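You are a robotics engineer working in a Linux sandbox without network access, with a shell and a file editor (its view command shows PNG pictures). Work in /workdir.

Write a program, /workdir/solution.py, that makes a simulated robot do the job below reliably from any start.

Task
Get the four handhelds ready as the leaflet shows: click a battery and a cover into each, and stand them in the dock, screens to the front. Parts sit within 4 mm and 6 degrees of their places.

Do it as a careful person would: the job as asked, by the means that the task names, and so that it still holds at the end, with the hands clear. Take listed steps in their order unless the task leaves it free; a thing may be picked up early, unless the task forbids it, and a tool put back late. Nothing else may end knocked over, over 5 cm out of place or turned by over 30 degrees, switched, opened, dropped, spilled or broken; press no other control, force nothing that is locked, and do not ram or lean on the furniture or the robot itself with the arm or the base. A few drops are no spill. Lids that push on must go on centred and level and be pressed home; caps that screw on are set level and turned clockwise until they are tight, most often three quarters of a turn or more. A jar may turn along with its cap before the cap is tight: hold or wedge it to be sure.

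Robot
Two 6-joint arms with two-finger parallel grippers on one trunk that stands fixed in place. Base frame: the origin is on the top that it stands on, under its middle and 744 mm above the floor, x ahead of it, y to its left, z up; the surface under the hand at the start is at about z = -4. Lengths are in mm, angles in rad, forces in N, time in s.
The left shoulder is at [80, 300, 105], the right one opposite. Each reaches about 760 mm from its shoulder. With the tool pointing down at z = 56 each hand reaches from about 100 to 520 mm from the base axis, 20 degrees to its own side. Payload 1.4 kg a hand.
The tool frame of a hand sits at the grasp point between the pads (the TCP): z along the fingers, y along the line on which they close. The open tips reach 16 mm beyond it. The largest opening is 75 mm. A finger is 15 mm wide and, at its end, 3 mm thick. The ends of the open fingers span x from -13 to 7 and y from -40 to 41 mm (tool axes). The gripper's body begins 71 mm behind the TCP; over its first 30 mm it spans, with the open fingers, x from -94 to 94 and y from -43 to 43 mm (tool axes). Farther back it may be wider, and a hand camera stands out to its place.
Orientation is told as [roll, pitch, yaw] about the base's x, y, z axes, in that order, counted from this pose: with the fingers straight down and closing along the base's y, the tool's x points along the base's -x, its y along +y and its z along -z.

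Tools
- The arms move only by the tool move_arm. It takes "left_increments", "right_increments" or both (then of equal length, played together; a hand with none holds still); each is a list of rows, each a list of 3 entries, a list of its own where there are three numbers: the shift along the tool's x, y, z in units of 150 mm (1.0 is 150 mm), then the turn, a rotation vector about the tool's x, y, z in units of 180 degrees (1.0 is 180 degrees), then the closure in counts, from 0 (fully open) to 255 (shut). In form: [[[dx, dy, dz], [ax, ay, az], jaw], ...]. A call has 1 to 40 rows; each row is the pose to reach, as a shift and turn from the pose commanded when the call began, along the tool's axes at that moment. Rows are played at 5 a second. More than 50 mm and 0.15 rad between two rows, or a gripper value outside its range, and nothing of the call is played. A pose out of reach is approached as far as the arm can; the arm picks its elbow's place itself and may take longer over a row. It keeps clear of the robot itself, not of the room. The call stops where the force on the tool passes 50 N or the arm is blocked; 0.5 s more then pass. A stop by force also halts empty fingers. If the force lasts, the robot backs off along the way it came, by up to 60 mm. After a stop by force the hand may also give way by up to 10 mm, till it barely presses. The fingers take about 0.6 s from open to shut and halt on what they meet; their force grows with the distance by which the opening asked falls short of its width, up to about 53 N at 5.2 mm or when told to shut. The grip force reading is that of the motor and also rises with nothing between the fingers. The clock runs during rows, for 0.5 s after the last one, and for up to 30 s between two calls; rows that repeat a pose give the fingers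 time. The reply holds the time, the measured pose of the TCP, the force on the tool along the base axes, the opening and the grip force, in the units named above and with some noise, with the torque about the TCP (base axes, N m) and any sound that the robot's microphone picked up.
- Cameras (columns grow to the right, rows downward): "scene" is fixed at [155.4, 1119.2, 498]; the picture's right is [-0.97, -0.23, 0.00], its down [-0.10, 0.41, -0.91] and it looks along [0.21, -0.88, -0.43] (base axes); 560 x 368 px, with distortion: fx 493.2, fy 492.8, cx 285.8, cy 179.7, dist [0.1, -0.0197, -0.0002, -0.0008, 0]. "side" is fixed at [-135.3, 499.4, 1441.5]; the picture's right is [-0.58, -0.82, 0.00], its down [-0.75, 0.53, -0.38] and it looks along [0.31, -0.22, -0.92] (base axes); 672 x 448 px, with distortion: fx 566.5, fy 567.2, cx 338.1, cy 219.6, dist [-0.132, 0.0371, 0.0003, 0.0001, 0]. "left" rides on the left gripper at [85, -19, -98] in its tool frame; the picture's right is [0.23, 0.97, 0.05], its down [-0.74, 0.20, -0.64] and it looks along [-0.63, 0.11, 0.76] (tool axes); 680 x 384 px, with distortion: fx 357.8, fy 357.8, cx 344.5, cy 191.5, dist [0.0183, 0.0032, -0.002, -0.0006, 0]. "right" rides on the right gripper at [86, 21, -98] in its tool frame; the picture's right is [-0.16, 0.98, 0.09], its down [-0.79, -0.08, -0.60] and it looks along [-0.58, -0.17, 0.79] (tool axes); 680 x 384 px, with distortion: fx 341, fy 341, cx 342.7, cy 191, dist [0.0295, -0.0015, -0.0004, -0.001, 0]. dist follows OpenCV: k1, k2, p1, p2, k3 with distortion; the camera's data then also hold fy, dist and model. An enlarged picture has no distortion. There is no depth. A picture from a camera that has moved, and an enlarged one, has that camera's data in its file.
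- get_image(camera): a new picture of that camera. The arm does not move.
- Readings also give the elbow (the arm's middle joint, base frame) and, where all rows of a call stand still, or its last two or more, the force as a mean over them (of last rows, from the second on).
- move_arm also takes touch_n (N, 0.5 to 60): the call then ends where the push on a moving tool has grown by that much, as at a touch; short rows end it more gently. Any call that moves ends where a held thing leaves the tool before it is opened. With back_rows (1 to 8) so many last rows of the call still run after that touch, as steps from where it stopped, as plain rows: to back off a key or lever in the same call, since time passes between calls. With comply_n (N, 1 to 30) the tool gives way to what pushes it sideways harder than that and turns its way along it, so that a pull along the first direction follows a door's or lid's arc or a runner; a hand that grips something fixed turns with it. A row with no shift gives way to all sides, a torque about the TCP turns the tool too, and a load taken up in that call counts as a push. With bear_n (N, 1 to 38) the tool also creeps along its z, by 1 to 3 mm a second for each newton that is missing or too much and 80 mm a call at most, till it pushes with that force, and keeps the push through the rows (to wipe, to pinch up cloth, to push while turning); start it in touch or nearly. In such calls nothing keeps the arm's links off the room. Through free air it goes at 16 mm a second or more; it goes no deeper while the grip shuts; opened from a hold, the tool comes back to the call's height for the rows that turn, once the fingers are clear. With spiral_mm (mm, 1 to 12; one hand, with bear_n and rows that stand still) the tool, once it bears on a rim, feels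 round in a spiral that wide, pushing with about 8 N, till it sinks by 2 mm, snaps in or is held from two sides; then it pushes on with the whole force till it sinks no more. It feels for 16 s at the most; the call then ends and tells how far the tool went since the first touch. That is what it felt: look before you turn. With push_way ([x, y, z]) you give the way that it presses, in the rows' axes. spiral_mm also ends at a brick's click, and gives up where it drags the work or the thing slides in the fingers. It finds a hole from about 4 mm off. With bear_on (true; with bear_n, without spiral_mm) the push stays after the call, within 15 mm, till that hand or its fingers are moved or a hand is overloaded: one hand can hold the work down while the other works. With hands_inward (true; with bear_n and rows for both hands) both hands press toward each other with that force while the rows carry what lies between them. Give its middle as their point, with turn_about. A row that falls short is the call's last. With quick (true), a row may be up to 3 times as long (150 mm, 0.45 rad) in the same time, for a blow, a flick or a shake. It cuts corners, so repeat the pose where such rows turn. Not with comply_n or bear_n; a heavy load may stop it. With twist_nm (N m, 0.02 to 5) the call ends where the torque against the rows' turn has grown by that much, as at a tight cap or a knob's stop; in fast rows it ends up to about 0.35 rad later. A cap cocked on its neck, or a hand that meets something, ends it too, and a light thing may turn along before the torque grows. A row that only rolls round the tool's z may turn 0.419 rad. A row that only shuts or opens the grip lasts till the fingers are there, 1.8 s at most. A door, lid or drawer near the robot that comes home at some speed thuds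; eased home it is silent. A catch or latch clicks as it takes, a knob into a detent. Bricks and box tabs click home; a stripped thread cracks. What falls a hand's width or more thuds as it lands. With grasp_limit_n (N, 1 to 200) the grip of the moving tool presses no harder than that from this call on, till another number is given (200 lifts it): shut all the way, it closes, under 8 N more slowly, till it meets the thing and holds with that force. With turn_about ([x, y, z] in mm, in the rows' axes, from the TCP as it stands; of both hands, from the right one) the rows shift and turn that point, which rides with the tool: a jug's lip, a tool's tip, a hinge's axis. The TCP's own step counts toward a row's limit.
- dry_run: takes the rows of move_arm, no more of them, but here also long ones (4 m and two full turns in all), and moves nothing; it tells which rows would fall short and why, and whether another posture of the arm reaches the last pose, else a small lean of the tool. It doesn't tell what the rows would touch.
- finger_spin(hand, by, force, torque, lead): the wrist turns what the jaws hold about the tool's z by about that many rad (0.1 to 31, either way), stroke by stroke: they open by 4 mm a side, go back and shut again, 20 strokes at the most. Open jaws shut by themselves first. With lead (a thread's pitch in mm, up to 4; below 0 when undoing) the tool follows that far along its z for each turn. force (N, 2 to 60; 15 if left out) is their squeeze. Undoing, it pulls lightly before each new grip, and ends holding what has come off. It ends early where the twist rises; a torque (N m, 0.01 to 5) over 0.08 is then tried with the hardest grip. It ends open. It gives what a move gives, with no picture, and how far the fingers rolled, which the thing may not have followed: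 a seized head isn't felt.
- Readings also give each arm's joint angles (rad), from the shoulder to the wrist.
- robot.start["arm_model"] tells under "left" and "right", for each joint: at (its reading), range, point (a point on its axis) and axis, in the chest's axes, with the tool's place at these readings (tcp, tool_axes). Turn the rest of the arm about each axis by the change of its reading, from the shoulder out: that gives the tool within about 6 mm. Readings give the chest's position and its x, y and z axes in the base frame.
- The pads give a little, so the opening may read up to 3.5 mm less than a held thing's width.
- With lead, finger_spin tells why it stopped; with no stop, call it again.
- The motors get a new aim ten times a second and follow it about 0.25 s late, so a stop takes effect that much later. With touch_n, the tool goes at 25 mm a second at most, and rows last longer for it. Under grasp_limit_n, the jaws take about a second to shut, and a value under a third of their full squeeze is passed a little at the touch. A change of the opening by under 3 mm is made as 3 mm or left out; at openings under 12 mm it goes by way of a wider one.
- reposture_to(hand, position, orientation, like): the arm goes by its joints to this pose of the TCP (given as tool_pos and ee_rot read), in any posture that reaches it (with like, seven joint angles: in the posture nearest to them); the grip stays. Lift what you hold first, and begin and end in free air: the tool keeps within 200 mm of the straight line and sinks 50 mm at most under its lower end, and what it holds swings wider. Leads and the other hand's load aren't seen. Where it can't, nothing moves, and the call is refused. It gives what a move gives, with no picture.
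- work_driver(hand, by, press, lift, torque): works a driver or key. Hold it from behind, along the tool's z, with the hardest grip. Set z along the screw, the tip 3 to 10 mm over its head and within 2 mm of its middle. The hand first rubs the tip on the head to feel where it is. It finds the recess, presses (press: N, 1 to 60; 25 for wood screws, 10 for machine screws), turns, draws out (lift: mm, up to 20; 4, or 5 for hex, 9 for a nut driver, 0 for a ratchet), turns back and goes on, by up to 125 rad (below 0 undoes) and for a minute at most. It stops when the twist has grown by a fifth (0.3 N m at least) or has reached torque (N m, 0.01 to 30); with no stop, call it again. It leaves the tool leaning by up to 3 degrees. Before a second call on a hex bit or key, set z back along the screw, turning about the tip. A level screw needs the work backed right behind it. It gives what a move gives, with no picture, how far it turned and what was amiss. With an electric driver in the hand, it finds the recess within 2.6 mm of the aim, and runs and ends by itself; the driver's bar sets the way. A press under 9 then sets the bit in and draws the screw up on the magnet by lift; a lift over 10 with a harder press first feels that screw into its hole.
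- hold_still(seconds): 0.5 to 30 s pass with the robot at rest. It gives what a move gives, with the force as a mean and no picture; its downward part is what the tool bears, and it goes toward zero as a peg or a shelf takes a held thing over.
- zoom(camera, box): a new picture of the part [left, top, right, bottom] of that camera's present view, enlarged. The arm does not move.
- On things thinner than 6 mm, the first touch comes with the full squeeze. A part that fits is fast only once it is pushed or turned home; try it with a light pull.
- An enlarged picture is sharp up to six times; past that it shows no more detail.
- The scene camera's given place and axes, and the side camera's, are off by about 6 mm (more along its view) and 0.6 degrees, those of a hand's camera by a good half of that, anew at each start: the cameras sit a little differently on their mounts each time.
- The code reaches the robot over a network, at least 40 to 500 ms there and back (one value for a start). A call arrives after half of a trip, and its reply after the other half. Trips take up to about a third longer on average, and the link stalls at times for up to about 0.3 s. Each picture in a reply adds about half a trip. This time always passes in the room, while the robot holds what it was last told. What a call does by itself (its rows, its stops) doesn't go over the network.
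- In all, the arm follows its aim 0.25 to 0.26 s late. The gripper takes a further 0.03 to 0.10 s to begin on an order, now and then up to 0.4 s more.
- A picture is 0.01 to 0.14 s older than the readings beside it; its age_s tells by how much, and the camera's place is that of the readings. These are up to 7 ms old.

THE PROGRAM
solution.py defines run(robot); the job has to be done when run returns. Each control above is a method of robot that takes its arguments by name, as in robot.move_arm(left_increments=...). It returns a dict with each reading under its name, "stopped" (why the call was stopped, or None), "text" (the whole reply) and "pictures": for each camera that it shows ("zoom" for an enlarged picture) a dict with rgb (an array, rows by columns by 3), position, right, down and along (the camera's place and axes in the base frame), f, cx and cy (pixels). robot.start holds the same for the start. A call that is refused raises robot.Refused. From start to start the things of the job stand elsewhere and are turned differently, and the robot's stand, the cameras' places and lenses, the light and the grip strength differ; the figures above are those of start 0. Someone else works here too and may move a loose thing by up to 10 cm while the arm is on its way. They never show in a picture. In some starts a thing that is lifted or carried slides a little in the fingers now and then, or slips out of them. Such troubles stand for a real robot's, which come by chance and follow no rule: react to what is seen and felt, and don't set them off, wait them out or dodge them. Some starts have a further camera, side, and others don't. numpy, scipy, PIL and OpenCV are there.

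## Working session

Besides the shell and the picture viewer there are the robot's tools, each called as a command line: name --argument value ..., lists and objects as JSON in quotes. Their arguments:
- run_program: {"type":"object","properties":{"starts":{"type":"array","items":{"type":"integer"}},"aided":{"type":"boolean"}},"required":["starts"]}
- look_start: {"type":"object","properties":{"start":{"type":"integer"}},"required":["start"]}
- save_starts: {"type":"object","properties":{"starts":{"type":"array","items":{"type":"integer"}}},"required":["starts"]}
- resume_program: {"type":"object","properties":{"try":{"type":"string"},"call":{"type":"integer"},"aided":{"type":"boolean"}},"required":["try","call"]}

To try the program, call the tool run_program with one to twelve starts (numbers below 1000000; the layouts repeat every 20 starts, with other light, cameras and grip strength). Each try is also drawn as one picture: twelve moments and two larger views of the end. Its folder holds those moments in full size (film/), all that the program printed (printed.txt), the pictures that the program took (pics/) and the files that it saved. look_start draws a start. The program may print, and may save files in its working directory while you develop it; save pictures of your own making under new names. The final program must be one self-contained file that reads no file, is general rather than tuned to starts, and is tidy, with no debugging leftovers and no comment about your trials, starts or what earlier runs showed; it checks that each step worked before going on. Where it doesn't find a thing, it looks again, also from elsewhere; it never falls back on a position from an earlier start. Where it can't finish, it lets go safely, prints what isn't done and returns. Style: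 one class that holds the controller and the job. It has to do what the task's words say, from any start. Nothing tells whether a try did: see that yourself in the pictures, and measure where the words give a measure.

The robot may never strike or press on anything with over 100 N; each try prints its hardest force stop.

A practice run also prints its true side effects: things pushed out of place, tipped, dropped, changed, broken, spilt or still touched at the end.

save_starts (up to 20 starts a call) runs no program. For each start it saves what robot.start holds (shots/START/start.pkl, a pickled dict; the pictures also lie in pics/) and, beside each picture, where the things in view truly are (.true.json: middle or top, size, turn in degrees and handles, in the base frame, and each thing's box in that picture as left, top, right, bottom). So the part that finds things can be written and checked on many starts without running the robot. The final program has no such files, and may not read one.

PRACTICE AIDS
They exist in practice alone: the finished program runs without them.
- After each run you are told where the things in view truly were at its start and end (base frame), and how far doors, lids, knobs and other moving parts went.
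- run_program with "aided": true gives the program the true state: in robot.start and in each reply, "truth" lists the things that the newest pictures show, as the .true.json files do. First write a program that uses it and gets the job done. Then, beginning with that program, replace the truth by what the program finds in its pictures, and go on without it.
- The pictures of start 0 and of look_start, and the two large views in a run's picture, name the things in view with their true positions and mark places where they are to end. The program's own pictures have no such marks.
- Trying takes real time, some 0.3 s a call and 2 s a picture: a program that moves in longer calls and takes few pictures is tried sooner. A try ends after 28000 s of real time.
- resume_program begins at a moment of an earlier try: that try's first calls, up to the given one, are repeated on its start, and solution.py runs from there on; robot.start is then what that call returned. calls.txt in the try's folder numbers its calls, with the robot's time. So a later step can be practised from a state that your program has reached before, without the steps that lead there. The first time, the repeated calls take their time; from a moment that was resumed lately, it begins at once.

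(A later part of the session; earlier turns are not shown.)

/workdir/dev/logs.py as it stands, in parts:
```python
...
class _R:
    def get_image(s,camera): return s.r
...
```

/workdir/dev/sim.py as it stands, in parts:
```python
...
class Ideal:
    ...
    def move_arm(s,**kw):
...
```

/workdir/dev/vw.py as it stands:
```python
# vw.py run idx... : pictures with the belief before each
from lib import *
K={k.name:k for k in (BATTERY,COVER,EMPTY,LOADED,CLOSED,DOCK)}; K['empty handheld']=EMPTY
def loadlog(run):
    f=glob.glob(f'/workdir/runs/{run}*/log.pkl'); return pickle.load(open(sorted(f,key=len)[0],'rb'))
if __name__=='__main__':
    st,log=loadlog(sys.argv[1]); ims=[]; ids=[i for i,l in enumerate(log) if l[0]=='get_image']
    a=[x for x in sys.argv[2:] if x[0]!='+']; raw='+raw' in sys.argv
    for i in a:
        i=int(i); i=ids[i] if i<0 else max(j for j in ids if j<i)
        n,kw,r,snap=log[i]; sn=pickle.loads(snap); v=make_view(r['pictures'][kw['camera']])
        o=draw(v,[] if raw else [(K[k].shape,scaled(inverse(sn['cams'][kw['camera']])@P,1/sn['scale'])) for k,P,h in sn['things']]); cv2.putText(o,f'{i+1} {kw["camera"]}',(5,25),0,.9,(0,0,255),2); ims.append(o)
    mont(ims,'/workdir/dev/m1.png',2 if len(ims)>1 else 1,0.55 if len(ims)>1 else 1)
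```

run_program --starts '[41,45,49,51,53,54,56,57,58,59]' --aided true

```text
start 41: the program ran to its end; ended at 718 s after 530 calls; force stops 0; side effects: none; picture: runs/023_start41/film.png
truly, at the start (base frame, mm): charging dock middle [481.0, 155.0, 23.0], turned -96.0 degrees; handheld middle [284.0, 241.0, 9.0], turned 92.0 degrees; handheld middle [278.0, 175.0, 9.0], turned 93.0 degrees; handheld middle [281.0, 94.0, 9.0], turned 93.0 degrees; handheld middle [285.0, 12.0, 9.0], turned -73.0 degrees; battery middle [222.0, 457.0, 5.0], turned 24.0 degrees; battery cover middle [254.0, -124.0, 3.0], turned 72.0 degrees; battery middle [254.0, 386.0, 5.0], turned 70.0 degrees; battery cover middle [266.0, -205.0, 3.0], turned -179.0 degrees; battery middle [306.0, 473.0, 5.0], turned -79.0 degrees; battery cover middle [347.0, -134.0, 3.0], turned 0.0 degrees; battery middle [322.0, 416.0, 5.0], turned 115.0 degrees; battery cover middle [347.0, -207.0, 3.0], turned 91.0 degrees; teal t-shirt middle [305.0, -428.0, 34.0], its own corners (two of the hem, then the upper outer ends) [[292.0, -394.0, 0.0], [278.0, -418.0, 0.0], [324.0, -501.0, -1.0], [235.0, -331.0, -1.0]], the middle of its top edge [332.0, -374.0, 2.0], 19% lying open; returns basket middle [299.0, -423.0, 18.0], turned -89.0 degrees; cover tray middle [292.0, -168.0, -1.0], turned -90.0 degrees
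truly, at the end (base frame, mm): charging dock middle [480.0, 155.0, 23.0], turned -96.0 degrees; handheld middle [480.0, 37.0, 87.0], turned 84.0 degrees; handheld middle [488.0, 115.0, 87.0], turned 84.0 degrees; handheld middle [496.0, 193.0, 87.0], turned 84.0 degrees; handheld middle [503.0, 270.0, 87.0], turned 84.0 degrees; battery middle [490.0, 36.0, 85.0], turned 84.0 degrees; battery cover middle [495.0, 36.0, 84.0], turned 85.0 degrees; battery middle [506.0, 192.0, 85.0], turned 84.0 degrees; battery cover middle [503.0, 114.0, 84.0], turned -96.0 degrees; battery middle [513.0, 269.0, 85.0], turned 84.0 degrees; battery cover middle [518.0, 269.0, 84.0], turned 84.0 degrees; battery middle [498.0, 114.0, 85.0], turned 83.0 degrees; battery cover middle [510.0, 191.0, 84.0], turned 84.0 degrees; teal t-shirt middle [305.0, -428.0, 34.0], its own corners (two of the hem, then the upper outer ends) [[292.0, -394.0, 0.0], [278.0, -418.0, 0.0], [324.0, -501.0, -1.0], [235.0, -331.0, -1.0]], the middle of its top edge [332.0, -374.0, 2.0], 19% lying open; returns basket middle [299.0, -423.0, 18.0], turned -89.0 degrees; battery tray middle [272.0, 432.0, 0.0], turned -73.0 degrees
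All four handhelds stand in the dock.

start 45: the program ran to its end; ended at 726 s after 536 calls; force stops 0; side effects: none; picture: runs/023_start45/film.png
truly, at the start (base frame, mm): charging dock middle [493.0, 42.0, 23.0], turned -88.0 degrees; handheld middle [290.0, 193.0, 9.0], turned 93.0 degrees; handheld middle [300.0, 115.0, 9.0], turned 89.0 degrees; handheld middle [299.0, 28.0, 9.0], turned 93.0 degrees; handheld middle [308.0, -51.0, 9.0], turned 82.0 degrees; battery middle [256.0, 411.0, 5.0], turned 135.0 degrees; battery cover middle [288.0, -198.0, 3.0], turned 86.0 degrees; battery middle [266.0, 334.0, 5.0], turned 96.0 degrees; battery cover middle [299.0, -285.0, 3.0], turned 14.0 degrees; battery middle [351.0, 418.0, 5.0], turned -145.0 degrees; battery cover middle [371.0, -175.0, 3.0], turned -2.0 degrees; battery middle [342.0, 345.0, 5.0], turned 116.0 degrees; battery cover middle [366.0, -266.0, 3.0], turned 109.0 degrees; cover tray middle [334.0, -232.0, -1.0], turned -86.0 degrees; battery tray middle [302.0, 375.0, -1.0], turned -83.0 degrees; teal t-shirt middle [343.0, -513.0, 35.0], its own corners (two of the hem, then the upper outer ends) [[329.0, -479.0, 0.0], [316.0, -503.0, 0.0], [363.0, -585.0, 0.0], [272.0, -416.0, 0.0]], the middle of its top edge [369.0, -458.0, 2.0], 19% lying open
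truly, at the end (base frame, mm): charging dock middle [493.0, 42.0, 23.0], turned -88.0 degrees; handheld middle [510.0, -77.0, 89.0], turned 92.0 degrees; handheld middle [506.0, 2.0, 89.0], turned 92.0 degrees; handheld middle [503.0, 83.0, 89.0], turned 92.0 degrees; handheld middle [500.0, 162.0, 89.0], turned 92.0 degrees; battery middle [520.0, -77.0, 87.0], turned 92.0 degrees; battery cover middle [525.0, -77.0, 86.0], turned -88.0 degrees; battery middle [517.0, 2.0, 87.0], turned 92.0 degrees; battery cover middle [522.0, 2.0, 86.0], turned 92.0 degrees; battery middle [510.0, 162.0, 87.0], turned 92.0 degrees; battery cover middle [518.0, 83.0, 86.0], turned -88.0 degrees; battery middle [513.0, 83.0, 87.0], turned 92.0 degrees; battery cover middle [515.0, 163.0, 86.0], turned 93.0 degrees; battery tray middle [302.0, 375.0, -1.0], turned -83.0 degrees; cover tray middle [332.0, -233.0, -1.0], turned -87.0 degrees; teal t-shirt middle [343.0, -513.0, 35.0], its own corners (two of the hem, then the upper outer ends) [[329.0, -479.0, 0.0], [316.0, -503.0, 0.0], [363.0, -585.0, 0.0], [272.0, -416.0, 0.0]], the middle of its top edge [369.0, -458.0, 2.0], 19% lying open
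Setback: a handheld with cover slipped out of the fingers.
All four handhelds stand in the dock.

start 49: the program ran to its end; ended at 672 s after 518 calls; force stops 0; side effects: none; picture: runs/023_start49/film.png
truly, at the start (base frame, mm): charging dock middle [466.0, 44.0, 28.0], turned -88.0 degrees; handheld middle [273.0, 206.0, 12.0], turned 88.0 degrees; handheld middle [291.0, 89.0, 12.0], turned -80.0 degrees; handheld middle [297.0, 11.0, 12.0], turned 91.0 degrees; handheld middle [304.0, -78.0, 12.0], turned 97.0 degrees; battery middle [230.0, 412.0, 8.0], turned 59.0 degrees; battery cover middle [277.0, -225.0, 6.0], turned 80.0 degrees; battery middle [223.0, 341.0, 8.0], turned 91.0 degrees; battery cover middle [269.0, -311.0, 6.0], turned 102.0 degrees; battery middle [314.0, 410.0, 8.0], turned -169.0 degrees; battery cover middle [374.0, -203.0, 6.0], turned 108.0 degrees; battery middle [307.0, 343.0, 8.0], turned 88.0 degrees; battery cover middle [365.0, -302.0, 6.0], turned 89.0 degrees; cover tray middle [324.0, -258.0, 2.0], turned -89.0 degrees; battery tray middle [268.0, 372.0, 2.0], turned -86.0 degrees; teal t-shirt middle [361.0, -518.0, 37.0], its own corners (two of the hem, then the upper outer ends) [[346.0, -485.0, 2.0], [334.0, -509.0, 2.0], [385.0, -589.0, 2.0], [286.0, -425.0, 2.0]], the middle of its top edge [385.0, -462.0, 4.0], 19% lying open
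truly, at the end (base frame, mm): charging dock middle [466.0, 44.0, 28.0], turned -88.0 degrees; handheld middle [483.0, -81.0, 97.0], turned 92.0 degrees; handheld middle [480.0, 3.0, 97.0], turned 92.0 degrees; handheld middle [477.0, 87.0, 97.0], turned 92.0 degrees; handheld middle [473.0, 172.0, 97.0], turned 92.0 degrees; battery middle [488.0, 87.0, 95.0], turned 92.0 degrees; battery cover middle [489.0, 172.0, 93.0], turned 92.0 degrees; battery middle [494.0, -81.0, 95.0], turned 92.0 degrees; battery cover middle [499.0, -81.0, 93.0], turned -88.0 degrees; battery middle [485.0, 172.0, 95.0], turned 92.0 degrees; battery cover middle [496.0, 4.0, 93.0], turned -88.0 degrees; battery middle [490.0, 3.0, 95.0], turned 92.0 degrees; battery cover middle [493.0, 87.0, 93.0], turned 92.0 degrees; battery tray middle [268.0, 372.0, 2.0], turned -86.0 degrees; cover tray middle [324.0, -258.0, 2.0], turned -89.0 degrees; teal t-shirt middle [361.0, -518.0, 37.0], its own corners (two of the hem, then the upper outer ends) [[346.0, -485.0, 2.0], [334.0, -509.0, 2.0], [385.0, -589.0, 2.0], [286.0, -425.0, 2.0]], the middle of its top edge [385.0, -462.0, 4.0], 19% lying open
All four handhelds stand in the dock.

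start 51: the program ran to its end; ended at 710 s after 584 calls; force stops 0; side effects: none; picture: runs/023_start51/film.png
truly, at the start (base frame, mm): charging dock middle [489.0, 5.0, 27.0], turned -90.0 degrees; handheld middle [318.0, 126.0, 11.0], turned -99.0 degrees; handheld middle [327.0, 35.0, 11.0], turned 91.0 degrees; handheld middle [324.0, -33.0, 11.0], turned 92.0 degrees; handheld middle [324.0, -102.0, 11.0], turned 95.0 degrees; battery middle [296.0, 342.0, 8.0], turned 119.0 degrees; battery cover middle [270.0, -239.0, 6.0], turned -25.0 degrees; battery middle [311.0, 269.0, 8.0], turned -169.0 degrees; battery cover middle [253.0, -331.0, 6.0], turned 99.0 degrees; battery middle [379.0, 351.0, 8.0], turned -118.0 degrees; battery cover middle [374.0, -243.0, 6.0], turned 177.0 degrees; battery middle [376.0, 281.0, 8.0], turned 72.0 degrees; battery cover middle [347.0, -338.0, 6.0], turned -138.0 degrees; battery tray middle [342.0, 307.0, 2.0], turned -85.0 degrees; cover tray middle [308.0, -285.0, 2.0], turned -97.0 degrees; leaflet middle [603.0, 434.0, 127.0], turned -88.0 degrees
truly, at the end (base frame, mm): charging dock middle [489.0, 5.0, 27.0], turned -90.0 degrees; handheld middle [501.0, -120.0, 96.0], turned 90.0 degrees; handheld middle [500.0, -37.0, 96.0], turned 90.0 degrees; handheld middle [501.0, 131.0, 96.0], turned 90.0 degrees; handheld middle [501.0, 47.0, 96.0], turned 90.0 degrees; battery middle [511.0, -37.0, 93.0], turned 90.0 degrees; battery cover middle [517.0, 131.0, 92.0], turned -90.0 degrees; battery middle [512.0, -120.0, 93.0], turned 90.0 degrees; battery cover middle [516.0, -37.0, 92.0], turned 90.0 degrees; battery middle [512.0, 47.0, 93.0], turned 90.0 degrees; battery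 cover middle [517.0, -120.0, 92.0], turned 90.0 degrees; battery middle [512.0, 131.0, 93.0], turned 90.0 degrees; battery cover middle [517.0, 47.0, 92.0], turned -90.0 degrees; cover tray middle [308.0, -285.0, 2.0], turned -97.0 degrees; battery tray middle [342.0, 307.0, 2.0], turned -85.0 degrees; teal t-shirt middle [300.0, -559.0, 37.0], its own corners (two of the hem, then the upper outer ends) [[289.0, -525.0, 2.0], [274.0, -547.0, 2.0], [315.0, -633.0, 2.0], [236.0, -457.0, 2.0]], the middle of its top edge [330.0, -506.0, 4.0], 19% lying open
Setback: a battery is no longer at its place.
Setback: a cover is no longer at its place.
Setback: a handheld didn't go into its pocket.
Setback: a handheld with cover can't be seen in its pocket.
All four handhelds stand in the dock.

start 53: the program ran to its end; ended at 929 s after 542 calls; force stops 0; side effects: none; picture: runs/023_start53/film.png
truly, at the start (base frame, mm): charging dock middle [424.0, 186.0, 26.0], turned -82.0 degrees; handheld middle [240.0, 294.0, 10.0], turned 98.0 degrees; handheld middle [252.0, 213.0, 10.0], turned 96.0 degrees; handheld middle [269.0, 133.0, 10.0], turned -82.0 degrees; handheld middle [274.0, 53.0, 10.0], turned 108.0 degrees; battery middle [188.0, 480.0, 6.0], turned -90.0 degrees; battery cover middle [260.0, -95.0, 5.0], turned 1.0 degrees; battery middle [210.0, 406.0, 6.0], turned -118.0 degrees; battery cover middle [276.0, -177.0, 5.0], turned 107.0 degrees; battery middle [256.0, 521.0, 6.0], turned 166.0 degrees; battery cover middle [351.0, -90.0, 5.0], turned -73.0 degrees; battery middle [283.0, 454.0, 6.0], turned -33.0 degrees; battery cover middle [354.0, -175.0, 5.0], turned 180.0 degrees; teal t-shirt middle [335.0, -401.0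, 35.0], its own corners (two of the hem, then the upper outer ends) [[319.0, -368.0, 1.0], [308.0, -393.0, 1.0], [361.0, -471.0, 0.0], [256.0, -310.0, 0.0]], the middle of its top edge [357.0, -343.0, 2.0], 19% lying open; returns basket middle [329.0, -396.0, 17.0], turned -83.0 degrees; folded orange t-shirt middle [612.0, -348.0, 55.0], turned -83.0 degrees
truly, at the end (base frame, mm): charging dock middle [424.0, 186.0, 26.0], turned -82.0 degrees; handheld middle [454.0, 63.0, 94.0], turned 98.0 degrees; handheld middle [442.0, 146.0, 94.0], turned 98.0 degrees; handheld middle [418.0, 311.0, 94.0], turned 98.0 degrees; handheld middle [430.0, 228.0, 94.0], turned 98.0 degrees; battery middle [428.0, 312.0, 92.0], turned 98.0 degrees; battery cover middle [458.0, 149.0, 91.0], turned 99.0 degrees; battery middle [441.0, 230.0, 92.0], turned 98.0 degrees; battery cover middle [446.0, 230.0, 91.0], turned 98.0 degrees; battery middle [452.0, 148.0, 92.0], turned 98.0 degrees; battery cover middle [470.0, 66.0, 90.0], turned 98.0 degrees; battery middle [465.0, 65.0, 92.0], turned 98.0 degrees; battery cover middle [433.0, 313.0, 91.0], turned -82.0 degrees; battery tray middle [231.0, 466.0, 0.0], turned -67.0 degrees; teal t-shirt middle [335.0, -401.0, 35.0], its own corners (two of the hem, then the upper outer ends) [[319.0, -368.0, 1.0], [308.0, -393.0, 1.0], [361.0, -471.0, 0.0], [256.0, -310.0, 0.0]], the middle of its top edge [357.0, -343.0, 2.0], 19% lying open; returns basket middle [329.0, -396.0, 17.0], turned -83.0 degrees
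Setback: a handheld didn't go into its pocket.
All four handhelds stand in the dock.

start 54: the program ran to its end; ended at 877 s after 521 calls; force stops 0; side effects: none; picture: runs/023_start54/film.png
truly, at the start (base frame, mm): charging dock middle [451.0, 0.0, 30.0], turned -94.0 degrees; handheld middle [278.0, 131.0, 14.0], turned -103.0 degrees; handheld middle [276.0, 47.0, 14.0], turned 89.0 degrees; handheld middle [270.0, -28.0, 14.0], turned 92.0 degrees; handheld middle [273.0, -122.0, 14.0], turned 89.0 degrees; battery middle [234.0, 352.0, 10.0], turned 102.0 degrees; battery cover middle [261.0, -242.0, 9.0], turned 92.0 degrees; battery middle [271.0, 268.0, 10.0], turned 99.0 degrees; battery cover middle [249.0, -322.0, 9.0], turned -82.0 degrees; battery middle [324.0, 360.0, 10.0], turned 96.0 degrees; battery cover middle [361.0, -257.0, 9.0], turned -115.0 degrees; battery middle [338.0, 294.0, 10.0], turned 103.0 degrees; battery cover middle [339.0, -334.0, 9.0], turned 155.0 degrees; cover tray middle [299.0, -290.0, 5.0], turned -100.0 degrees; battery tray middle [292.0, 321.0, 4.0], turned -72.0 degrees; leaflet middle [590.0, 426.0, 136.0], turned -91.0 degrees
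truly, at the end (base frame, mm): charging dock middle [451.0, 0.0, 30.0], turned -94.0 degrees; handheld middle [455.0, -127.0, 99.0], turned 86.0 degrees; handheld middle [459.0, -43.0, 99.0], turned 86.0 degrees; handheld middle [465.0, 41.0, 99.0], turned 86.0 degrees; handheld middle [471.0, 125.0, 99.0], turned 86.0 degrees; battery middle [470.0, -44.0, 97.0], turned 86.0 degrees; battery cover middle [487.0, 124.0, 95.0], turned 86.0 degrees; battery middle [476.0, 40.0, 97.0], turned 86.0 degrees; battery cover middle [475.0, -44.0, 96.0], turned -94.0 degrees; battery middle [482.0, 125.0, 97.0], turned 86.0 degrees; battery cover middle [481.0, 40.0, 95.0], turned -94.0 degrees; battery middle [466.0, -127.0, 97.0], turned 87.0 degrees; battery cover middle [471.0, -128.0, 95.0], turned 86.0 degrees; battery tray middle [292.0, 321.0, 4.0], turned -72.0 degrees; cover tray middle [299.0, -290.0, 5.0], turned -100.0 degrees; teal t-shirt middle [277.0, -553.0, 39.0], its own corners (two of the hem, then the upper outer ends) [[266.0, -518.0, 5.0], [252.0, -541.0, 5.0], [293.0, -627.0, 4.0], [213.0, -452.0, 4.0]], the middle of its top edge [308.0, -500.0, 6.0], 19% lying open
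Setback: a handheld with cover can't be seen in its pocket.
All four handhelds stand in the dock.

start 56: the program ran to its end; ended at 691 s after 592 calls; force stops 0; side effects: none; picture: runs/023_start56/film.png
truly, at the start (base frame, mm): charging dock middle [481.0, 128.0, 23.0], turned -87.0 degrees; handheld middle [277.0, 258.0, 8.0], turned -95.0 degrees; handheld middle [274.0, 181.0, 8.0], turned 88.0 degrees; handheld middle [271.0, 103.0, 8.0], turned 88.0 degrees; handheld middle [275.0, 12.0, 8.0], turned 90.0 degrees; battery middle [232.0, 464.0, 4.0], turned -14.0 degrees; battery cover middle [275.0, -152.0, 3.0], turned 16.0 degrees; battery middle [255.0, 386.0, 4.0], turned 49.0 degrees; battery cover middle [295.0, -223.0, 3.0], turned 111.0 degrees; battery middle [317.0, 467.0, 4.0], turned 101.0 degrees; battery cover middle [380.0, -118.0, 3.0], turned -102.0 degrees; battery middle [328.0, 395.0, 4.0], turned 114.0 degrees; battery cover middle [396.0, -203.0, 3.0], turned 42.0 degrees; teal t-shirt middle [334.0, -450.0, 34.0], its own corners (two of the hem, then the upper outer ends) [[321.0, -417.0, -1.0], [308.0, -441.0, -1.0], [356.0, -522.0, -1.0], [263.0, -354.0, -1.0]], the middle of its top edge [361.0, -395.0, 1.0], 19% lying open; cover tray middle [328.0, -173.0, -1.0], turned -81.0 degrees; returns basket middle [329.0, -445.0, 16.0], turned -88.0 degrees
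truly, at the end (base frame, mm): charging dock middle [481.0, 128.0, 23.0], turned -87.0 degrees; handheld middle [499.0, 8.0, 89.0], turned 93.0 degrees; handheld middle [495.0, 89.0, 89.0], turned 93.0 degrees; handheld middle [490.0, 169.0, 89.0], turned 93.0 degrees; handheld middle [486.0, 249.0, 89.0], turned 93.0 degrees; battery middle [509.0, 9.0, 87.0], turned 93.0 degrees; battery cover middle [510.0, 90.0, 86.0], turned 93.0 degrees; battery middle [501.0, 169.0, 87.0], turned 93.0 degrees; battery cover middle [514.0, 9.0, 86.0], turned -87.0 degrees; battery middle [496.0, 250.0, 87.0], turned 93.0 degrees; battery cover middle [506.0, 170.0, 86.0], turned 93.0 degrees; battery middle [505.0, 89.0, 87.0], turned 93.0 degrees; battery cover middle [501.0, 250.0, 86.0], turned 93.0 degrees; battery tray middle [281.0, 431.0, -2.0], turned -79.0 degrees; teal t-shirt middle [334.0, -450.0, 34.0], its own corners (two of the hem, then the upper outer ends) [[321.0, -417.0, -1.0], [308.0, -441.0, -1.0], [356.0, -522.0, -1.0], [263.0, -354.0, -1.0]], the middle of its top edge [361.0, -395.0, 1.0], 19% lying open; returns basket middle [329.0, -445.0, 16.0], turned -88.0 degrees
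Setback: a handheld didn't go into its pocket.
Setback: a handheld didn't go into its pocket.
Setback: a handheld didn't go into its pocket.
All four handhelds stand in the dock.

start 57: the program ran to its end; ended at 726 s after 550 calls; force stops 0; side effects: none; picture: runs/023_start57/film.png
truly, at the start (base frame, mm): charging dock middle [455.0, 42.0, 20.0], turned -100.0 degrees; handheld middle [224.0, 172.0, 5.0], turned 95.0 degrees; handheld middle [246.0, 92.0, 5.0], turned -88.0 degrees; handheld middle [256.0, 7.0, 5.0], turned -106.0 degrees; handheld middle [271.0, -95.0, 5.0], turned 94.0 degrees; battery middle [180.0, 358.0, 1.0], turned 5.0 degrees; battery cover middle [266.0, -246.0, 0.0], turned 122.0 degrees; battery middle [209.0, 290.0, 1.0], turned -109.0 degrees; battery cover middle [255.0, -341.0, 0.0], turned 90.0 degrees; battery middle [280.0, 350.0, 1.0], turned -101.0 degrees; battery cover middle [356.0, -241.0, 0.0], turned -78.0 degrees; battery middle [286.0, 287.0, 1.0], turned 102.0 degrees; battery cover middle [363.0, -323.0, 0.0], turned 48.0 degrees; cover tray middle [310.0, -286.0, -4.0], turned -85.0 degrees; battery tray middle [248.0, 319.0, -5.0], turned -86.0 degrees; leaflet middle [511.0, 481.0, 131.0], turned -85.0 degrees
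truly, at the end (base frame, mm): charging dock middle [455.0, 42.0, 20.0], turned -100.0 degrees; handheld middle [445.0, -78.0, 85.0], turned 80.0 degrees; handheld middle [459.0, 1.0, 85.0], turned 80.0 degrees; handheld middle [472.0, 80.0, 85.0], turned 80.0 degrees; handheld middle [486.0, 158.0, 85.0], turned 80.0 degrees; battery middle [469.0, -1.0, 83.0], turned 80.0 degrees; battery cover middle [474.0, -2.0, 82.0], turned -100.0 degrees; battery middle [455.0, -79.0, 83.0], turned 80.0 degrees; battery cover middle [460.0, -80.0, 82.0], turned -100.0 degrees; battery middle [482.0, 79.0, 83.0], turned 80.0 degrees; battery cover middle [501.0, 156.0, 82.0], turned -100.0 degrees; battery middle [496.0, 157.0, 83.0], turned 80.0 degrees; battery cover middle [487.0, 78.0, 82.0], turned -100.0 degrees; battery tray middle [251.0, 318.0, -5.0], turned -86.0 degrees; cover tray middle [311.0, -284.0, -4.0], turned -86.0 degrees; teal t-shirt middle [335.0, -540.0, 31.0], its own corners (two of the hem, then the upper outer ends) [[320.0, -508.0, -4.0], [308.0, -532.0, -4.0], [361.0, -611.0, -4.0], [258.0, -449.0, -4.0]], the middle of its top edge [358.0, -483.0, -2.0], 19% lying open
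Setback: a cover didn't get onto its seat.
Setback: a cover didn't get onto its seat.
All four handhelds stand in the dock.

start 58: the program ran to its end; ended at 596 s after 487 calls; force stops 0; side effects: none; picture: runs/023_start58/film.png
truly, at the start (base frame, mm): charging dock middle [443.0, 184.0, 20.0], turned -76.0 degrees; handheld middle [230.0, 272.0, 5.0], turned 87.0 degrees; handheld middle [246.0, 183.0, 5.0], turned 90.0 degrees; handheld middle [263.0, 86.0, 5.0], turned 112.0 degrees; handheld middle [282.0, 4.0, 5.0], turned 100.0 degrees; battery middle [164.0, 465.0, 1.0], turned -58.0 degrees; battery cover middle [270.0, -125.0, 0.0], turned 176.0 degrees; battery middle [179.0, 390.0, 1.0], turned 83.0 degrees; battery cover middle [273.0, -214.0, 0.0], turned -162.0 degrees; battery middle [246.0, 467.0, 1.0], turned 89.0 degrees; battery cover middle [365.0, -116.0, 0.0], turned 62.0 degrees; battery middle [267.0, 411.0, 1.0], turned 82.0 degrees; battery cover middle [376.0, -191.0, 0.0], turned -78.0 degrees; teal t-shirt middle [344.0, -421.0, 31.0], its own corners (two of the hem, then the upper outer ends) [[328.0, -388.0, -4.0], [317.0, -413.0, -4.0], [370.0, -491.0, -4.0], [265.0, -330.0, -4.0]], the middle of its top edge [366.0, -364.0, -2.0], 19% lying open; returns basket middle [338.0, -416.0, 13.0], turned -83.0 degrees; cover tray middle [317.0, -161.0, -4.0], turned -84.0 degrees
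truly, at the end (base frame, mm): charging dock middle [443.0, 184.0, 20.0], turned -76.0 degrees; handheld middle [464.0, 147.0, 87.0], turned 104.0 degrees; handheld middle [484.0, 68.0, 87.0], turned 104.0 degrees; handheld middle [424.0, 305.0, 87.0], turned 104.0 degrees; handheld middle [444.0, 226.0, 87.0], turned 104.0 degrees; battery middle [434.0, 308.0, 85.0], turned 104.0 degrees; battery cover middle [499.0, 72.0, 84.0], turned -76.0 degrees; battery middle [494.0, 71.0, 85.0], turned 104.0 degrees; battery cover middle [459.0, 229.0, 84.0], turned 104.0 degrees; battery middle [454.0, 228.0, 85.0], turned 105.0 degrees; battery cover middle [479.0, 151.0, 84.0], turned -75.0 degrees; battery middle [474.0, 150.0, 85.0], turned 104.0 degrees; battery cover middle [439.0, 309.0, 84.0], turned -76.0 degrees; battery tray middle [215.0, 438.0, -4.0], turned -87.0 degrees; teal t-shirt middle [344.0, -421.0, 31.0], its own corners (two of the hem, then the upper outer ends) [[328.0, -388.0, -4.0], [317.0, -413.0, -4.0], [370.0, -491.0, -4.0], [265.0, -330.0, -4.0]], the middle of its top edge [366.0, -364.0, -2.0], 19% lying open; returns basket middle [338.0, -416.0, 13.0], turned -83.0 degrees
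All four handhelds stand in the dock.

start 59: the program ran to its end; ended at 560 s after 345 calls; force stops 0; side effects: none; picture: runs/023_start59/film.png
truly, at the start (base frame, mm): charging dock middle [465.0, 7.0, 24.0], turned -91.0 degrees; handheld middle [300.0, 152.0, 9.0], turned 81.0 degrees; handheld middle [272.0, 77.0, 9.0], turned 72.0 degrees; handheld middle [265.0, 0.0, 9.0], turned 84.0 degrees; handheld middle [240.0, -74.0, 9.0], turned 74.0 degrees; battery middle [263.0, 380.0, 5.0], turned 32.0 degrees; battery cover middle [238.0, -226.0, 4.0], turned 83.0 degrees; battery middle [276.0, 293.0, 5.0], turned 22.0 degrees; battery cover middle [227.0, -315.0, 4.0], turned 167.0 degrees; battery middle [330.0, 396.0, 5.0], turned -99.0 degrees; battery cover middle [339.0, -263.0, 4.0], turned 98.0 degrees; battery middle [343.0, 322.0, 5.0], turned -120.0 degrees; battery cover middle [336.0, -335.0, 4.0], turned -6.0 degrees; cover tray middle [283.0, -287.0, 0.0], turned -97.0 degrees; battery tray middle [297.0, 341.0, -1.0], turned -78.0 degrees; leaflet middle [568.0, 430.0, 125.0], turned -101.0 degrees
truly, at the end (base frame, mm): charging dock middle [465.0, 7.0, 24.0], turned -91.0 degrees; handheld middle [300.0, 154.0, 9.0], turned 81.0 degrees; handheld middle [270.0, 80.0, 9.0], turned 72.0 degrees; handheld middle [264.0, 0.0, 9.0], turned 83.0 degrees; handheld middle [239.0, -74.0, 9.0], turned 74.0 degrees; battery middle [300.0, 154.0, 20.0], turned 81.0 degrees; battery cover middle [238.0, -226.0, 4.0], turned 83.0 degrees; battery middle [264.0, 0.0, 19.0], turned 83.0 degrees; battery cover middle [227.0, -315.0, 4.0], turned 167.0 degrees; battery middle [267.0, 33.0, 16.0], turned 105.0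 degrees; battery cover middle [339.0, -263.0, 4.0], turned 98.0 degrees; battery middle [239.0, -74.0, 19.0], turned 73.0 degrees; battery cover middle [336.0, -335.0, 4.0], turned -6.0 degrees; cover tray middle [283.0, -287.0, 0.0], turned -97.0 degrees; battery tray middle [297.0, 341.0, -1.0], turned -78.0 degrees; teal t-shirt middle [271.0, -545.0, 34.0], its own corners (two of the hem, then the upper outer ends) [[260.0, -511.0, 0.0], [246.0, -534.0, 0.0], [287.0, -619.0, 0.0], [207.0, -444.0, -1.0]], the middle of its top edge [302.0, -492.0, 2.0], 19% lying open
Setback: a battery is no longer at its place.
Setback: a battery is no longer at its place.
Setback: a battery can't be found.
Not done: 1 of the handhelds have no battery; 4 of the handhelds have no cover; 4 of the handhelds aren't in t
```

```bash
cd /workdir && cut -c1-150 runs/023_start59/trace.txt | head -70
```

```text
#54 t59 PICK L batt[285, 294, 8] g(-90,0,y5)
#64 t100 INSERT batt[286, 295, 54] emptH[276, 2, 11]  0
   #67 slid [-0.  -0.5 -1.5 -2.2  0.2 -0.1]
#76 t112 PRESS batt[275, 1, 30] emptH[275, 1, 11] 
   #85 r F [ 0.9 -0.8 10. ] z 48.7 op 14.0
   #86 r F [ 3.8  1.6 15.3] z 46.7 op 14.0
   #87 r F [ 4.6 -1.  21.2] z 45.4 op 14.0
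   #88 r F [ 2.9 -1.8 24.7] z 43.7 op 14.0
   #89 r F [ 3.7 -1.4 26.9] z 40.3 op 14.0 heard: snap
#92 t134 PICK L batt[271, 382, 7] g(-90,0,y5)
#103 t150 INSERT batt[271, 383, 53] emptH[310, 155, 11]  0
#115 t161 PRESS batt[310, 155, 27] emptH[310, 155, 10] 
   #122 l F [ 0.8 -0.8 10.8] z 48.7 op 13.9
   #123 l F [-0.2 -2.7 15.7] z 46.4 op 13.9
   #124 l F [-1.7 -0.6 16.8] z 43.1 op 13.9 heard: snap
#127 t176 PICK L batt[351, 325, 7] g(180,10,y0)
#135 t189 INSERT batt[352, 325, 54] emptH[251, -72, 10]  0
#149 t205 PRESS batt[251, -72, 29] emptH[251, -73, 11] 
   #158 r F [ 2.5  0.1 13.1] z 46.9 op 14.4
   #159 r F [ 2.5 -0.6 19.9] z 45.6 op 14.4
   #160 r F [ 4.  -0.8 25.6] z 43.3 op 14.4
   #161 r F [ 2.2 -4.5 26.3] z 40.4 op 14.4
   #162 r F [ 2.  -2.4 24.9] z 38.7 op 14.4 heard: snap
#165 t226 PICK L batt[338, 398, 6] g(180,10,y0)
   #170 missed batt[338, 398, 6]
Setback: a battery is no longer at its place.
#170 t234 SEARCH
   #176 discover batt[308, 311, 7] lean 0 score 1.00
#176 t250 PICK L batt[308, 311, 7] g(180,0,y0)
#185 t263 INSERT batt[308, 309, 53] emptH[282, 79, 11]  0
   #191 slid [-0.3 -0.  -1.6 -0.1  4.9 -0.2]
   misfit [2.12 5.76 0.59]
   #200 missed batt[281, 81, 27]
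Setback: a battery is no longer at its place.
#200 t281 SEARCH
Setback: a battery can't be found.
Not done: 1 of the handhelds have no battery; 4 of the handhelds have no cover; 4 of the handhelds aren't in the dock.
    cover [ 238.6 -313.7    4.7] 167.4 0.1
    cover [ 248.6 -224.2    4.8] 83.5 0.1
    cover [ 347.8 -333.7    4.8] -5.9 0.0
    cover [ 350.9 -261.2    4.8] 97.8 0.0
    dock [475.2   9.6  -4.1] -90.5 0.3
    handheld with battery [309.5 156.1  10.1] 81.2 0.2
    handheld with battery [274.   2.  10.] 83.5 0.4
    handheld with battery [249.7 -72.   10. ] 73.9 0.5
    handheld without battery [279.8  82.2  10.1] 72.5 0.4
```

```bash
cd /workdir/dev && export OMP_NUM_THREADS=1 OPENBLAS_NUM_THREADS=1 && cat calls.py; python calls.py 023_start59 185 204 | cut -c1-170; python vw.py 023_start59 189 191 194 197 200 204
```

```text
# calls.py run a b : raw calls with truth of nearest things
from vw import *
st,log=loadlog(sys.argv[1])
for i in range(int(sys.argv[2])-1,min(len(log),int(sys.argv[3]))):
    n,kw,r,snap=log[i]
    if n=='get_image':
        sn=pickle.loads(snap); T=sn['tools'][kw['camera']]
        near=sorted(r.get('truth') or [],key=lambda t:np.linalg.norm(np.array(t['centre'])-T[:3,3]))
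        near=[t for t in near if 'tray' not in t['name']][:2]
        print(i+1,'img',kw['camera'],T[:3,3].round(1),[(t['name'],t['centre'],t['yaw']) for t in near])
    elif n=='move_arm':
        for h in ('left','right'):
            if h+'_increments' in kw:
                rows=kw[h+'_increments']; print(i+1,h[0],len(rows),(np.array(rows[-1][0])*150).round(1),(np.array(rows[-1][1])*180).round(1),rows[-1][2],'->',r[h+'_tool_pos'],'F',r[h+'_force'],'op',r[h+'_opening'],r['stopped'] or '',[l for l in r['text'].split('\n') if 'heard' in l] or '')
    elif n!='dry_run': print(i+1,n,kw)
185 l 5 [  1.1   1.  -48.2] [0. 0. 0.] 255 -> [299.5, 305.7, 64.1] F [0.0, 0.1, -1.8] op 50.8  
187 l 28 [229.6  11.2  -0.3] [  0.2   1.5 195.5] 255 -> [275.5, 76.7, 70.5] F [-1.2, 1.9, -1.0] op 50.8  
188 img left [284.2  78.2  72.3] [('battery', [274.0, 75.0, 57.0], 73.0), ('handheld', [272.0, 77.0, 9.0], 72.0)]
189 l 3 [ 1.2 -2.6 26.3] [ 0.5 -0.4  0.5] 255 -> [272.0, 79.9, 44.2] F [0.4, -0.8, 0.6] op 50.7  
190 l 1 [-1.5  1.3 -0.1] [-0.1 -0.3  0.2] 255 -> [273.5, 78.5, 44.2] F [-2.7, 2.2, -1.1] op 50.7  
191 img left [282.9  80.   46. ] [('battery', [272.0, 77.0, 30.0], 72.0), ('handheld', [272.0, 77.0, 9.0], 72.0)]
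192 l 2 [-0.9 -0.3 -1.6] [-0.1  5.  -0.4] 255 -> [273.2, 76.1, 45.2] F [-1.7, 3.6, -0.7] op 50.7  
193 l 1 [ 1.4 -0.8 -0.6] [ 0.2  0.6 -0.6] 255 -> [272.2, 76.2, 45.7] F [1.4, -0.6, 0.5] op 50.7  
194 l 1 [ 1.6  0.2 -0.1] [ 0.2 -0.   0.1] 255 -> [272.7, 77.8, 45.9] F [-2.0, 1.6, 0.3] op 50.7  
195 img left [281.6  78.7  47.8] [('battery', [272.0, 77.0, 31.0], 72.0), ('handheld', [272.0, 77.0, 9.0], 72.0)]
196 l 3 [-0.1  0.2  7.4] [ 0.1 -0.2  0.3] 255 -> [271.9, 79.6, 39.7] F [-0.5, 0.0, 1.4] op 50.7  
197 img left [281.   80.   41.5] [('battery', [270.0, 79.0, 25.0], 72.0), ('handheld', [272.0, 77.0, 9.0], 72.0)]
198 l 2 [0. 0. 0.] [0. 0. 0.] 45 -> [272.3, 80.0, 39.6] F [-0.6, -0.3, 1.3] op 61.8  
199 l 3 [  2.4  -1.2 -29.9] [-0. -0.  0.] 45 -> [273.3, 79.8, 67.3] F [0.2, 0.0, -2.0] op 61.8  
200 img left [281.9  80.2  69.1] [('handheld', [270.0, 80.0, 9.0], 72.0), ('battery', [267.0, 33.0, 16.0], 105.0)]
202 l 28 [  53.8    9.  -200.1] [  46.5  -53.8 -160.5] 0 -> [303.4, 113.9, 269.8] F [-0.4, -0.4, -2.8] op 74.8  
203 img left [310.3 117.2 272.2] [('battery', [300.0, 154.0, 20.0], 81.0), ('handheld', [300.0, 154.0, 9.0], 81.0)]
```

View /workdir/dev/m1.png

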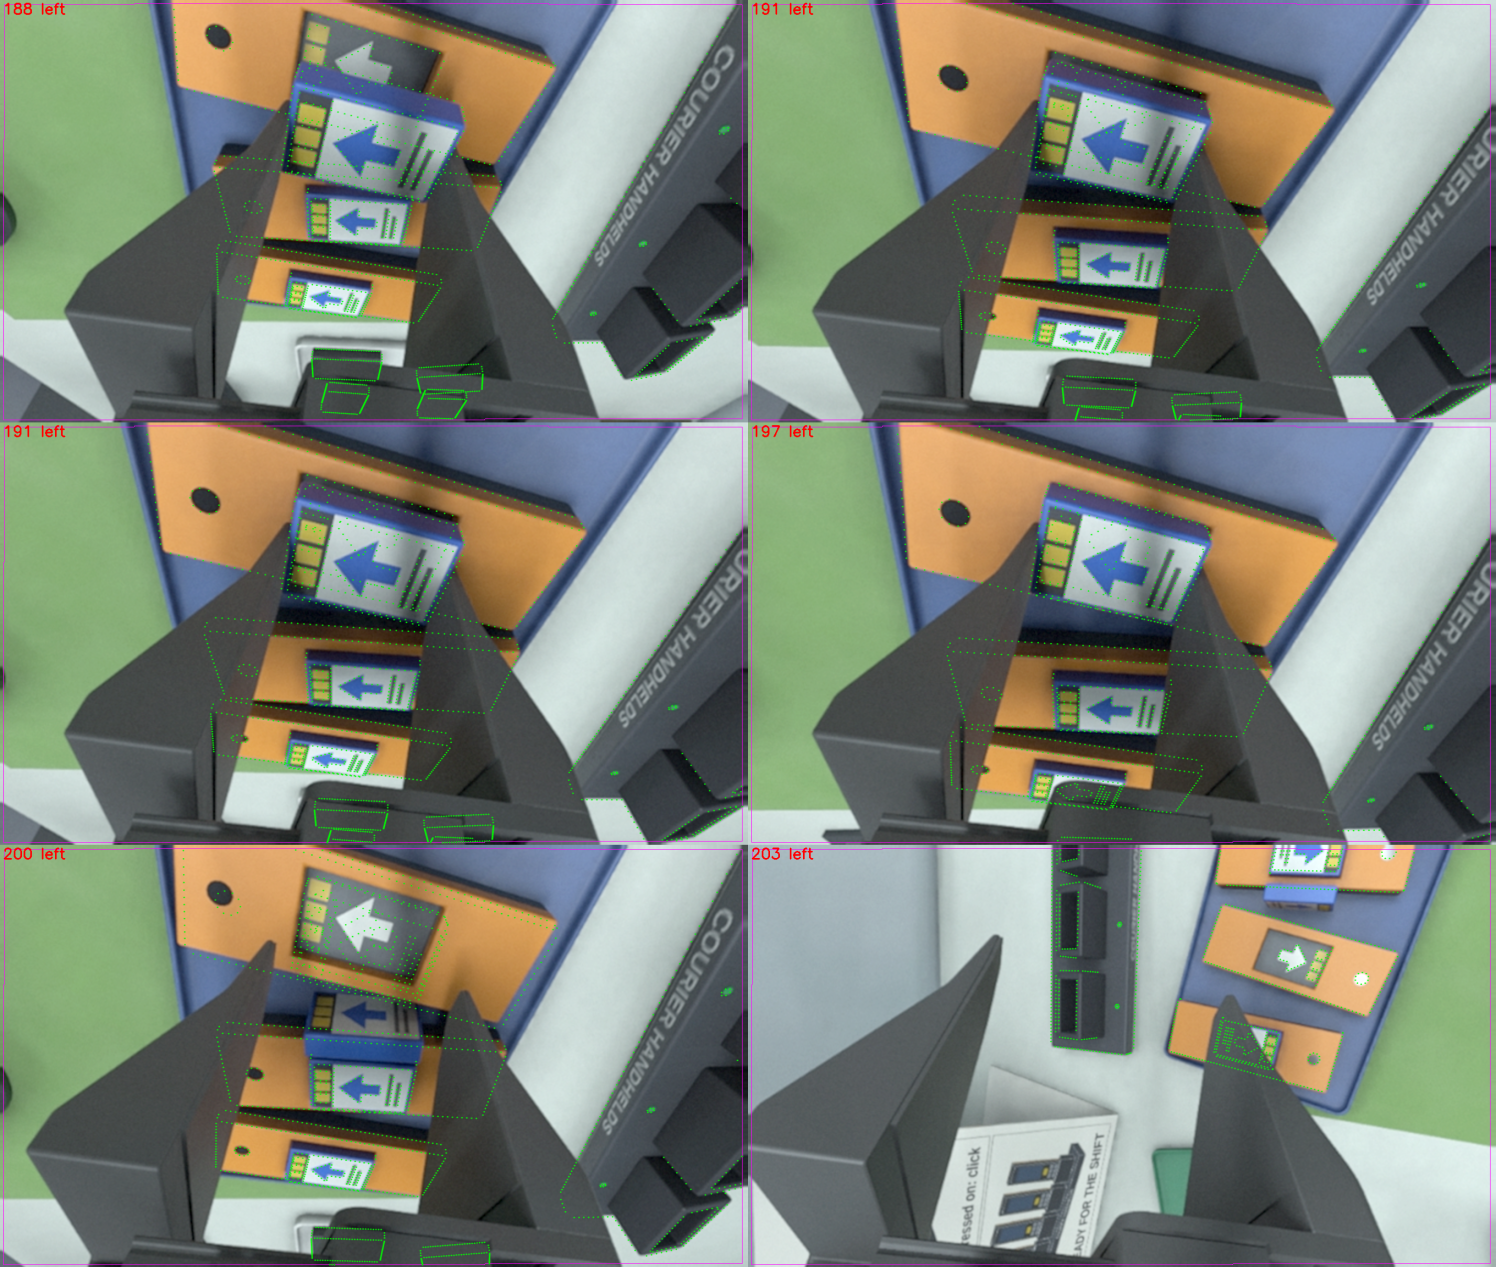

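```bash
cd /workdir && sed -n '194,203p' runs/023_start59/calls.txt | cut -c1-200; cat > solution.py <<'EOF'
import cv2, numpy as np
def run(robot):
    ims=[]
    def look(tag):
        r=robot.get_image(camera='left'); ims.append(r['pictures']['left']['rgb'][:260,170:510,::-1])
        print(tag,[(t['name'],t['centre'],t['yaw']) for t in r['truth'] if abs(t['centre'][1]-60)<45 and t['centre'][0]<400])
    look('before')
    r=robot.move_arm(left_increments=[[[0,0,0],[0,0,0],45]]*2); print(r['left_force'],r['left_opening']); look('open')
    for k in range(4):
        r=robot.move_arm(left_increments=[[[0.6/150,-0.3/150,-7.5/150],[0,0,0],45]]); look('up')
    cv2.imwrite('seq.png',np.vstack([np.hstack(ims[:3]),np.hstack(ims[3:])]))
EOF
```

```text
194 276.2 s move_arm
195 276.4 s get_image
196 278.0 s move_arm
197 278.2 s get_image
198 279.5 s move_arm
199 280.8 s move_arm
200 281.0 s get_image
201 282.7 s dry_run
202 289.1 s move_arm
203 289.2 s get_image
```

resume_program --try "023_start59" --call 197 --aided true

```text
start 59: the program ran to its end; ended at 285 s after 11 calls; force stops 0; side effects: the hand isn't clear of battery; picture: runs/024_start59/film.png
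truly, at the start (base frame, mm): charging dock middle [465.0, 7.0, 24.0], turned -91.0 degrees; handheld middle [300.0, 152.0, 9.0], turned 81.0 degrees; handheld middle [272.0, 77.0, 9.0], turned 72.0 degrees; handheld middle [265.0, 0.0, 9.0], turned 84.0 degrees; handheld middle [240.0, -74.0, 9.0], turned 74.0 degrees; battery middle [263.0, 380.0, 5.0], turned 32.0 degrees; battery cover middle [238.0, -226.0, 4.0], turned 83.0 degrees; battery middle [276.0, 293.0, 5.0], turned 22.0 degrees; battery cover middle [227.0, -315.0, 4.0], turned 167.0 degrees; battery middle [330.0, 396.0, 5.0], turned -99.0 degrees; battery cover middle [339.0, -263.0, 4.0], turned 98.0 degrees; battery middle [343.0, 322.0, 5.0], turned -120.0 degrees; battery cover middle [336.0, -335.0, 4.0], turned -6.0 degrees; cover tray middle [283.0, -287.0, 0.0], turned -97.0 degrees; battery tray middle [297.0, 341.0, -1.0], turned -78.0 degrees; leaflet middle [568.0, 430.0, 125.0], turned -101.0 degrees
truly, at the end (base frame, mm): charging dock middle [465.0, 7.0, 24.0], turned -91.0 degrees; handheld middle [300.0, 154.0, 9.0], turned 81.0 degrees; handheld middle [270.0, 80.0, 9.0], turned 72.0 degrees; handheld middle [264.0, 0.0, 9.0], turned 83.0 degrees; handheld middle [239.0, -74.0, 9.0], turned 74.0 degrees; battery middle [300.0, 154.0, 20.0], turned 81.0 degrees; battery cover middle [238.0, -226.0, 4.0], turned 83.0 degrees; battery middle [264.0, 0.0, 19.0], turned 83.0 degrees; battery cover middle [227.0, -315.0, 4.0], turned 167.0 degrees; battery middle [266.0, 80.0, 34.0], turned 41.0 degrees; battery cover middle [339.0, -263.0, 4.0], turned 98.0 degrees; battery middle [239.0, -74.0, 19.0], turned 73.0 degrees; battery cover middle [336.0, -335.0, 4.0], turned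 -6.0 degrees; handheld tray middle [264.0, 33.0, 0.0], turned -103.0 degrees; cover tray middle [283.0, -287.0, 0.0], turned -97.0 degrees; teal t-shirt middle [271.0, -545.0, 34.0], its own corners (two of the hem, then the upper outer ends) [[260.0, -511.0, 0.0], [246.0, -534.0, 0.0], [287.0, -619.0, 0.0], [207.0, -444.0, -1.0]], the middle of its top edge [302.0, -492.0, 2.0], 19% lying open
before [('handheld', [272.0, 77.0, 9.0], 72.0), ('battery', [270.0, 79.0, 25.0], 72.0), ('handheld tray', [264.0, 33.0, 0.0], -103.0)]
[-0.4, -0.5, 1.1] 61.8
open [('handheld', [270.0, 80.0, 9.0], 72.0), ('battery', [266.0, 80.0, 34.0], 41.0), ('handheld tray', [264.0, 33.0, 0.0], -103.0)]
up [('handheld', [270.0, 80.0, 9.0], 72.0), ('battery', [266.0, 80.0, 34.0], 41.0), ('handheld tray', [264.0, 33.0, 0.0], -103.0)]
up [('handheld', [270.0, 80.0, 9.0], 72.0), ('battery', [266.0, 80.0, 34.0], 41.0), ('handheld tray', [264.0, 33.0, 0.0], -103.0)]
up [('handheld', [270.0, 80.0, 9.0], 72.0), ('battery', [266.0, 80.0, 34.0], 41.0), ('handheld tray', [264.0, 33.0, 0.0], -103.0)]
up [('handheld', [270.0, 80.0, 9.0], 72.0), ('battery', [266.0, 80.0, 34.0], 41.0), ('handheld tray', [264.0, 33.0, 0.0], -103.0)]
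```

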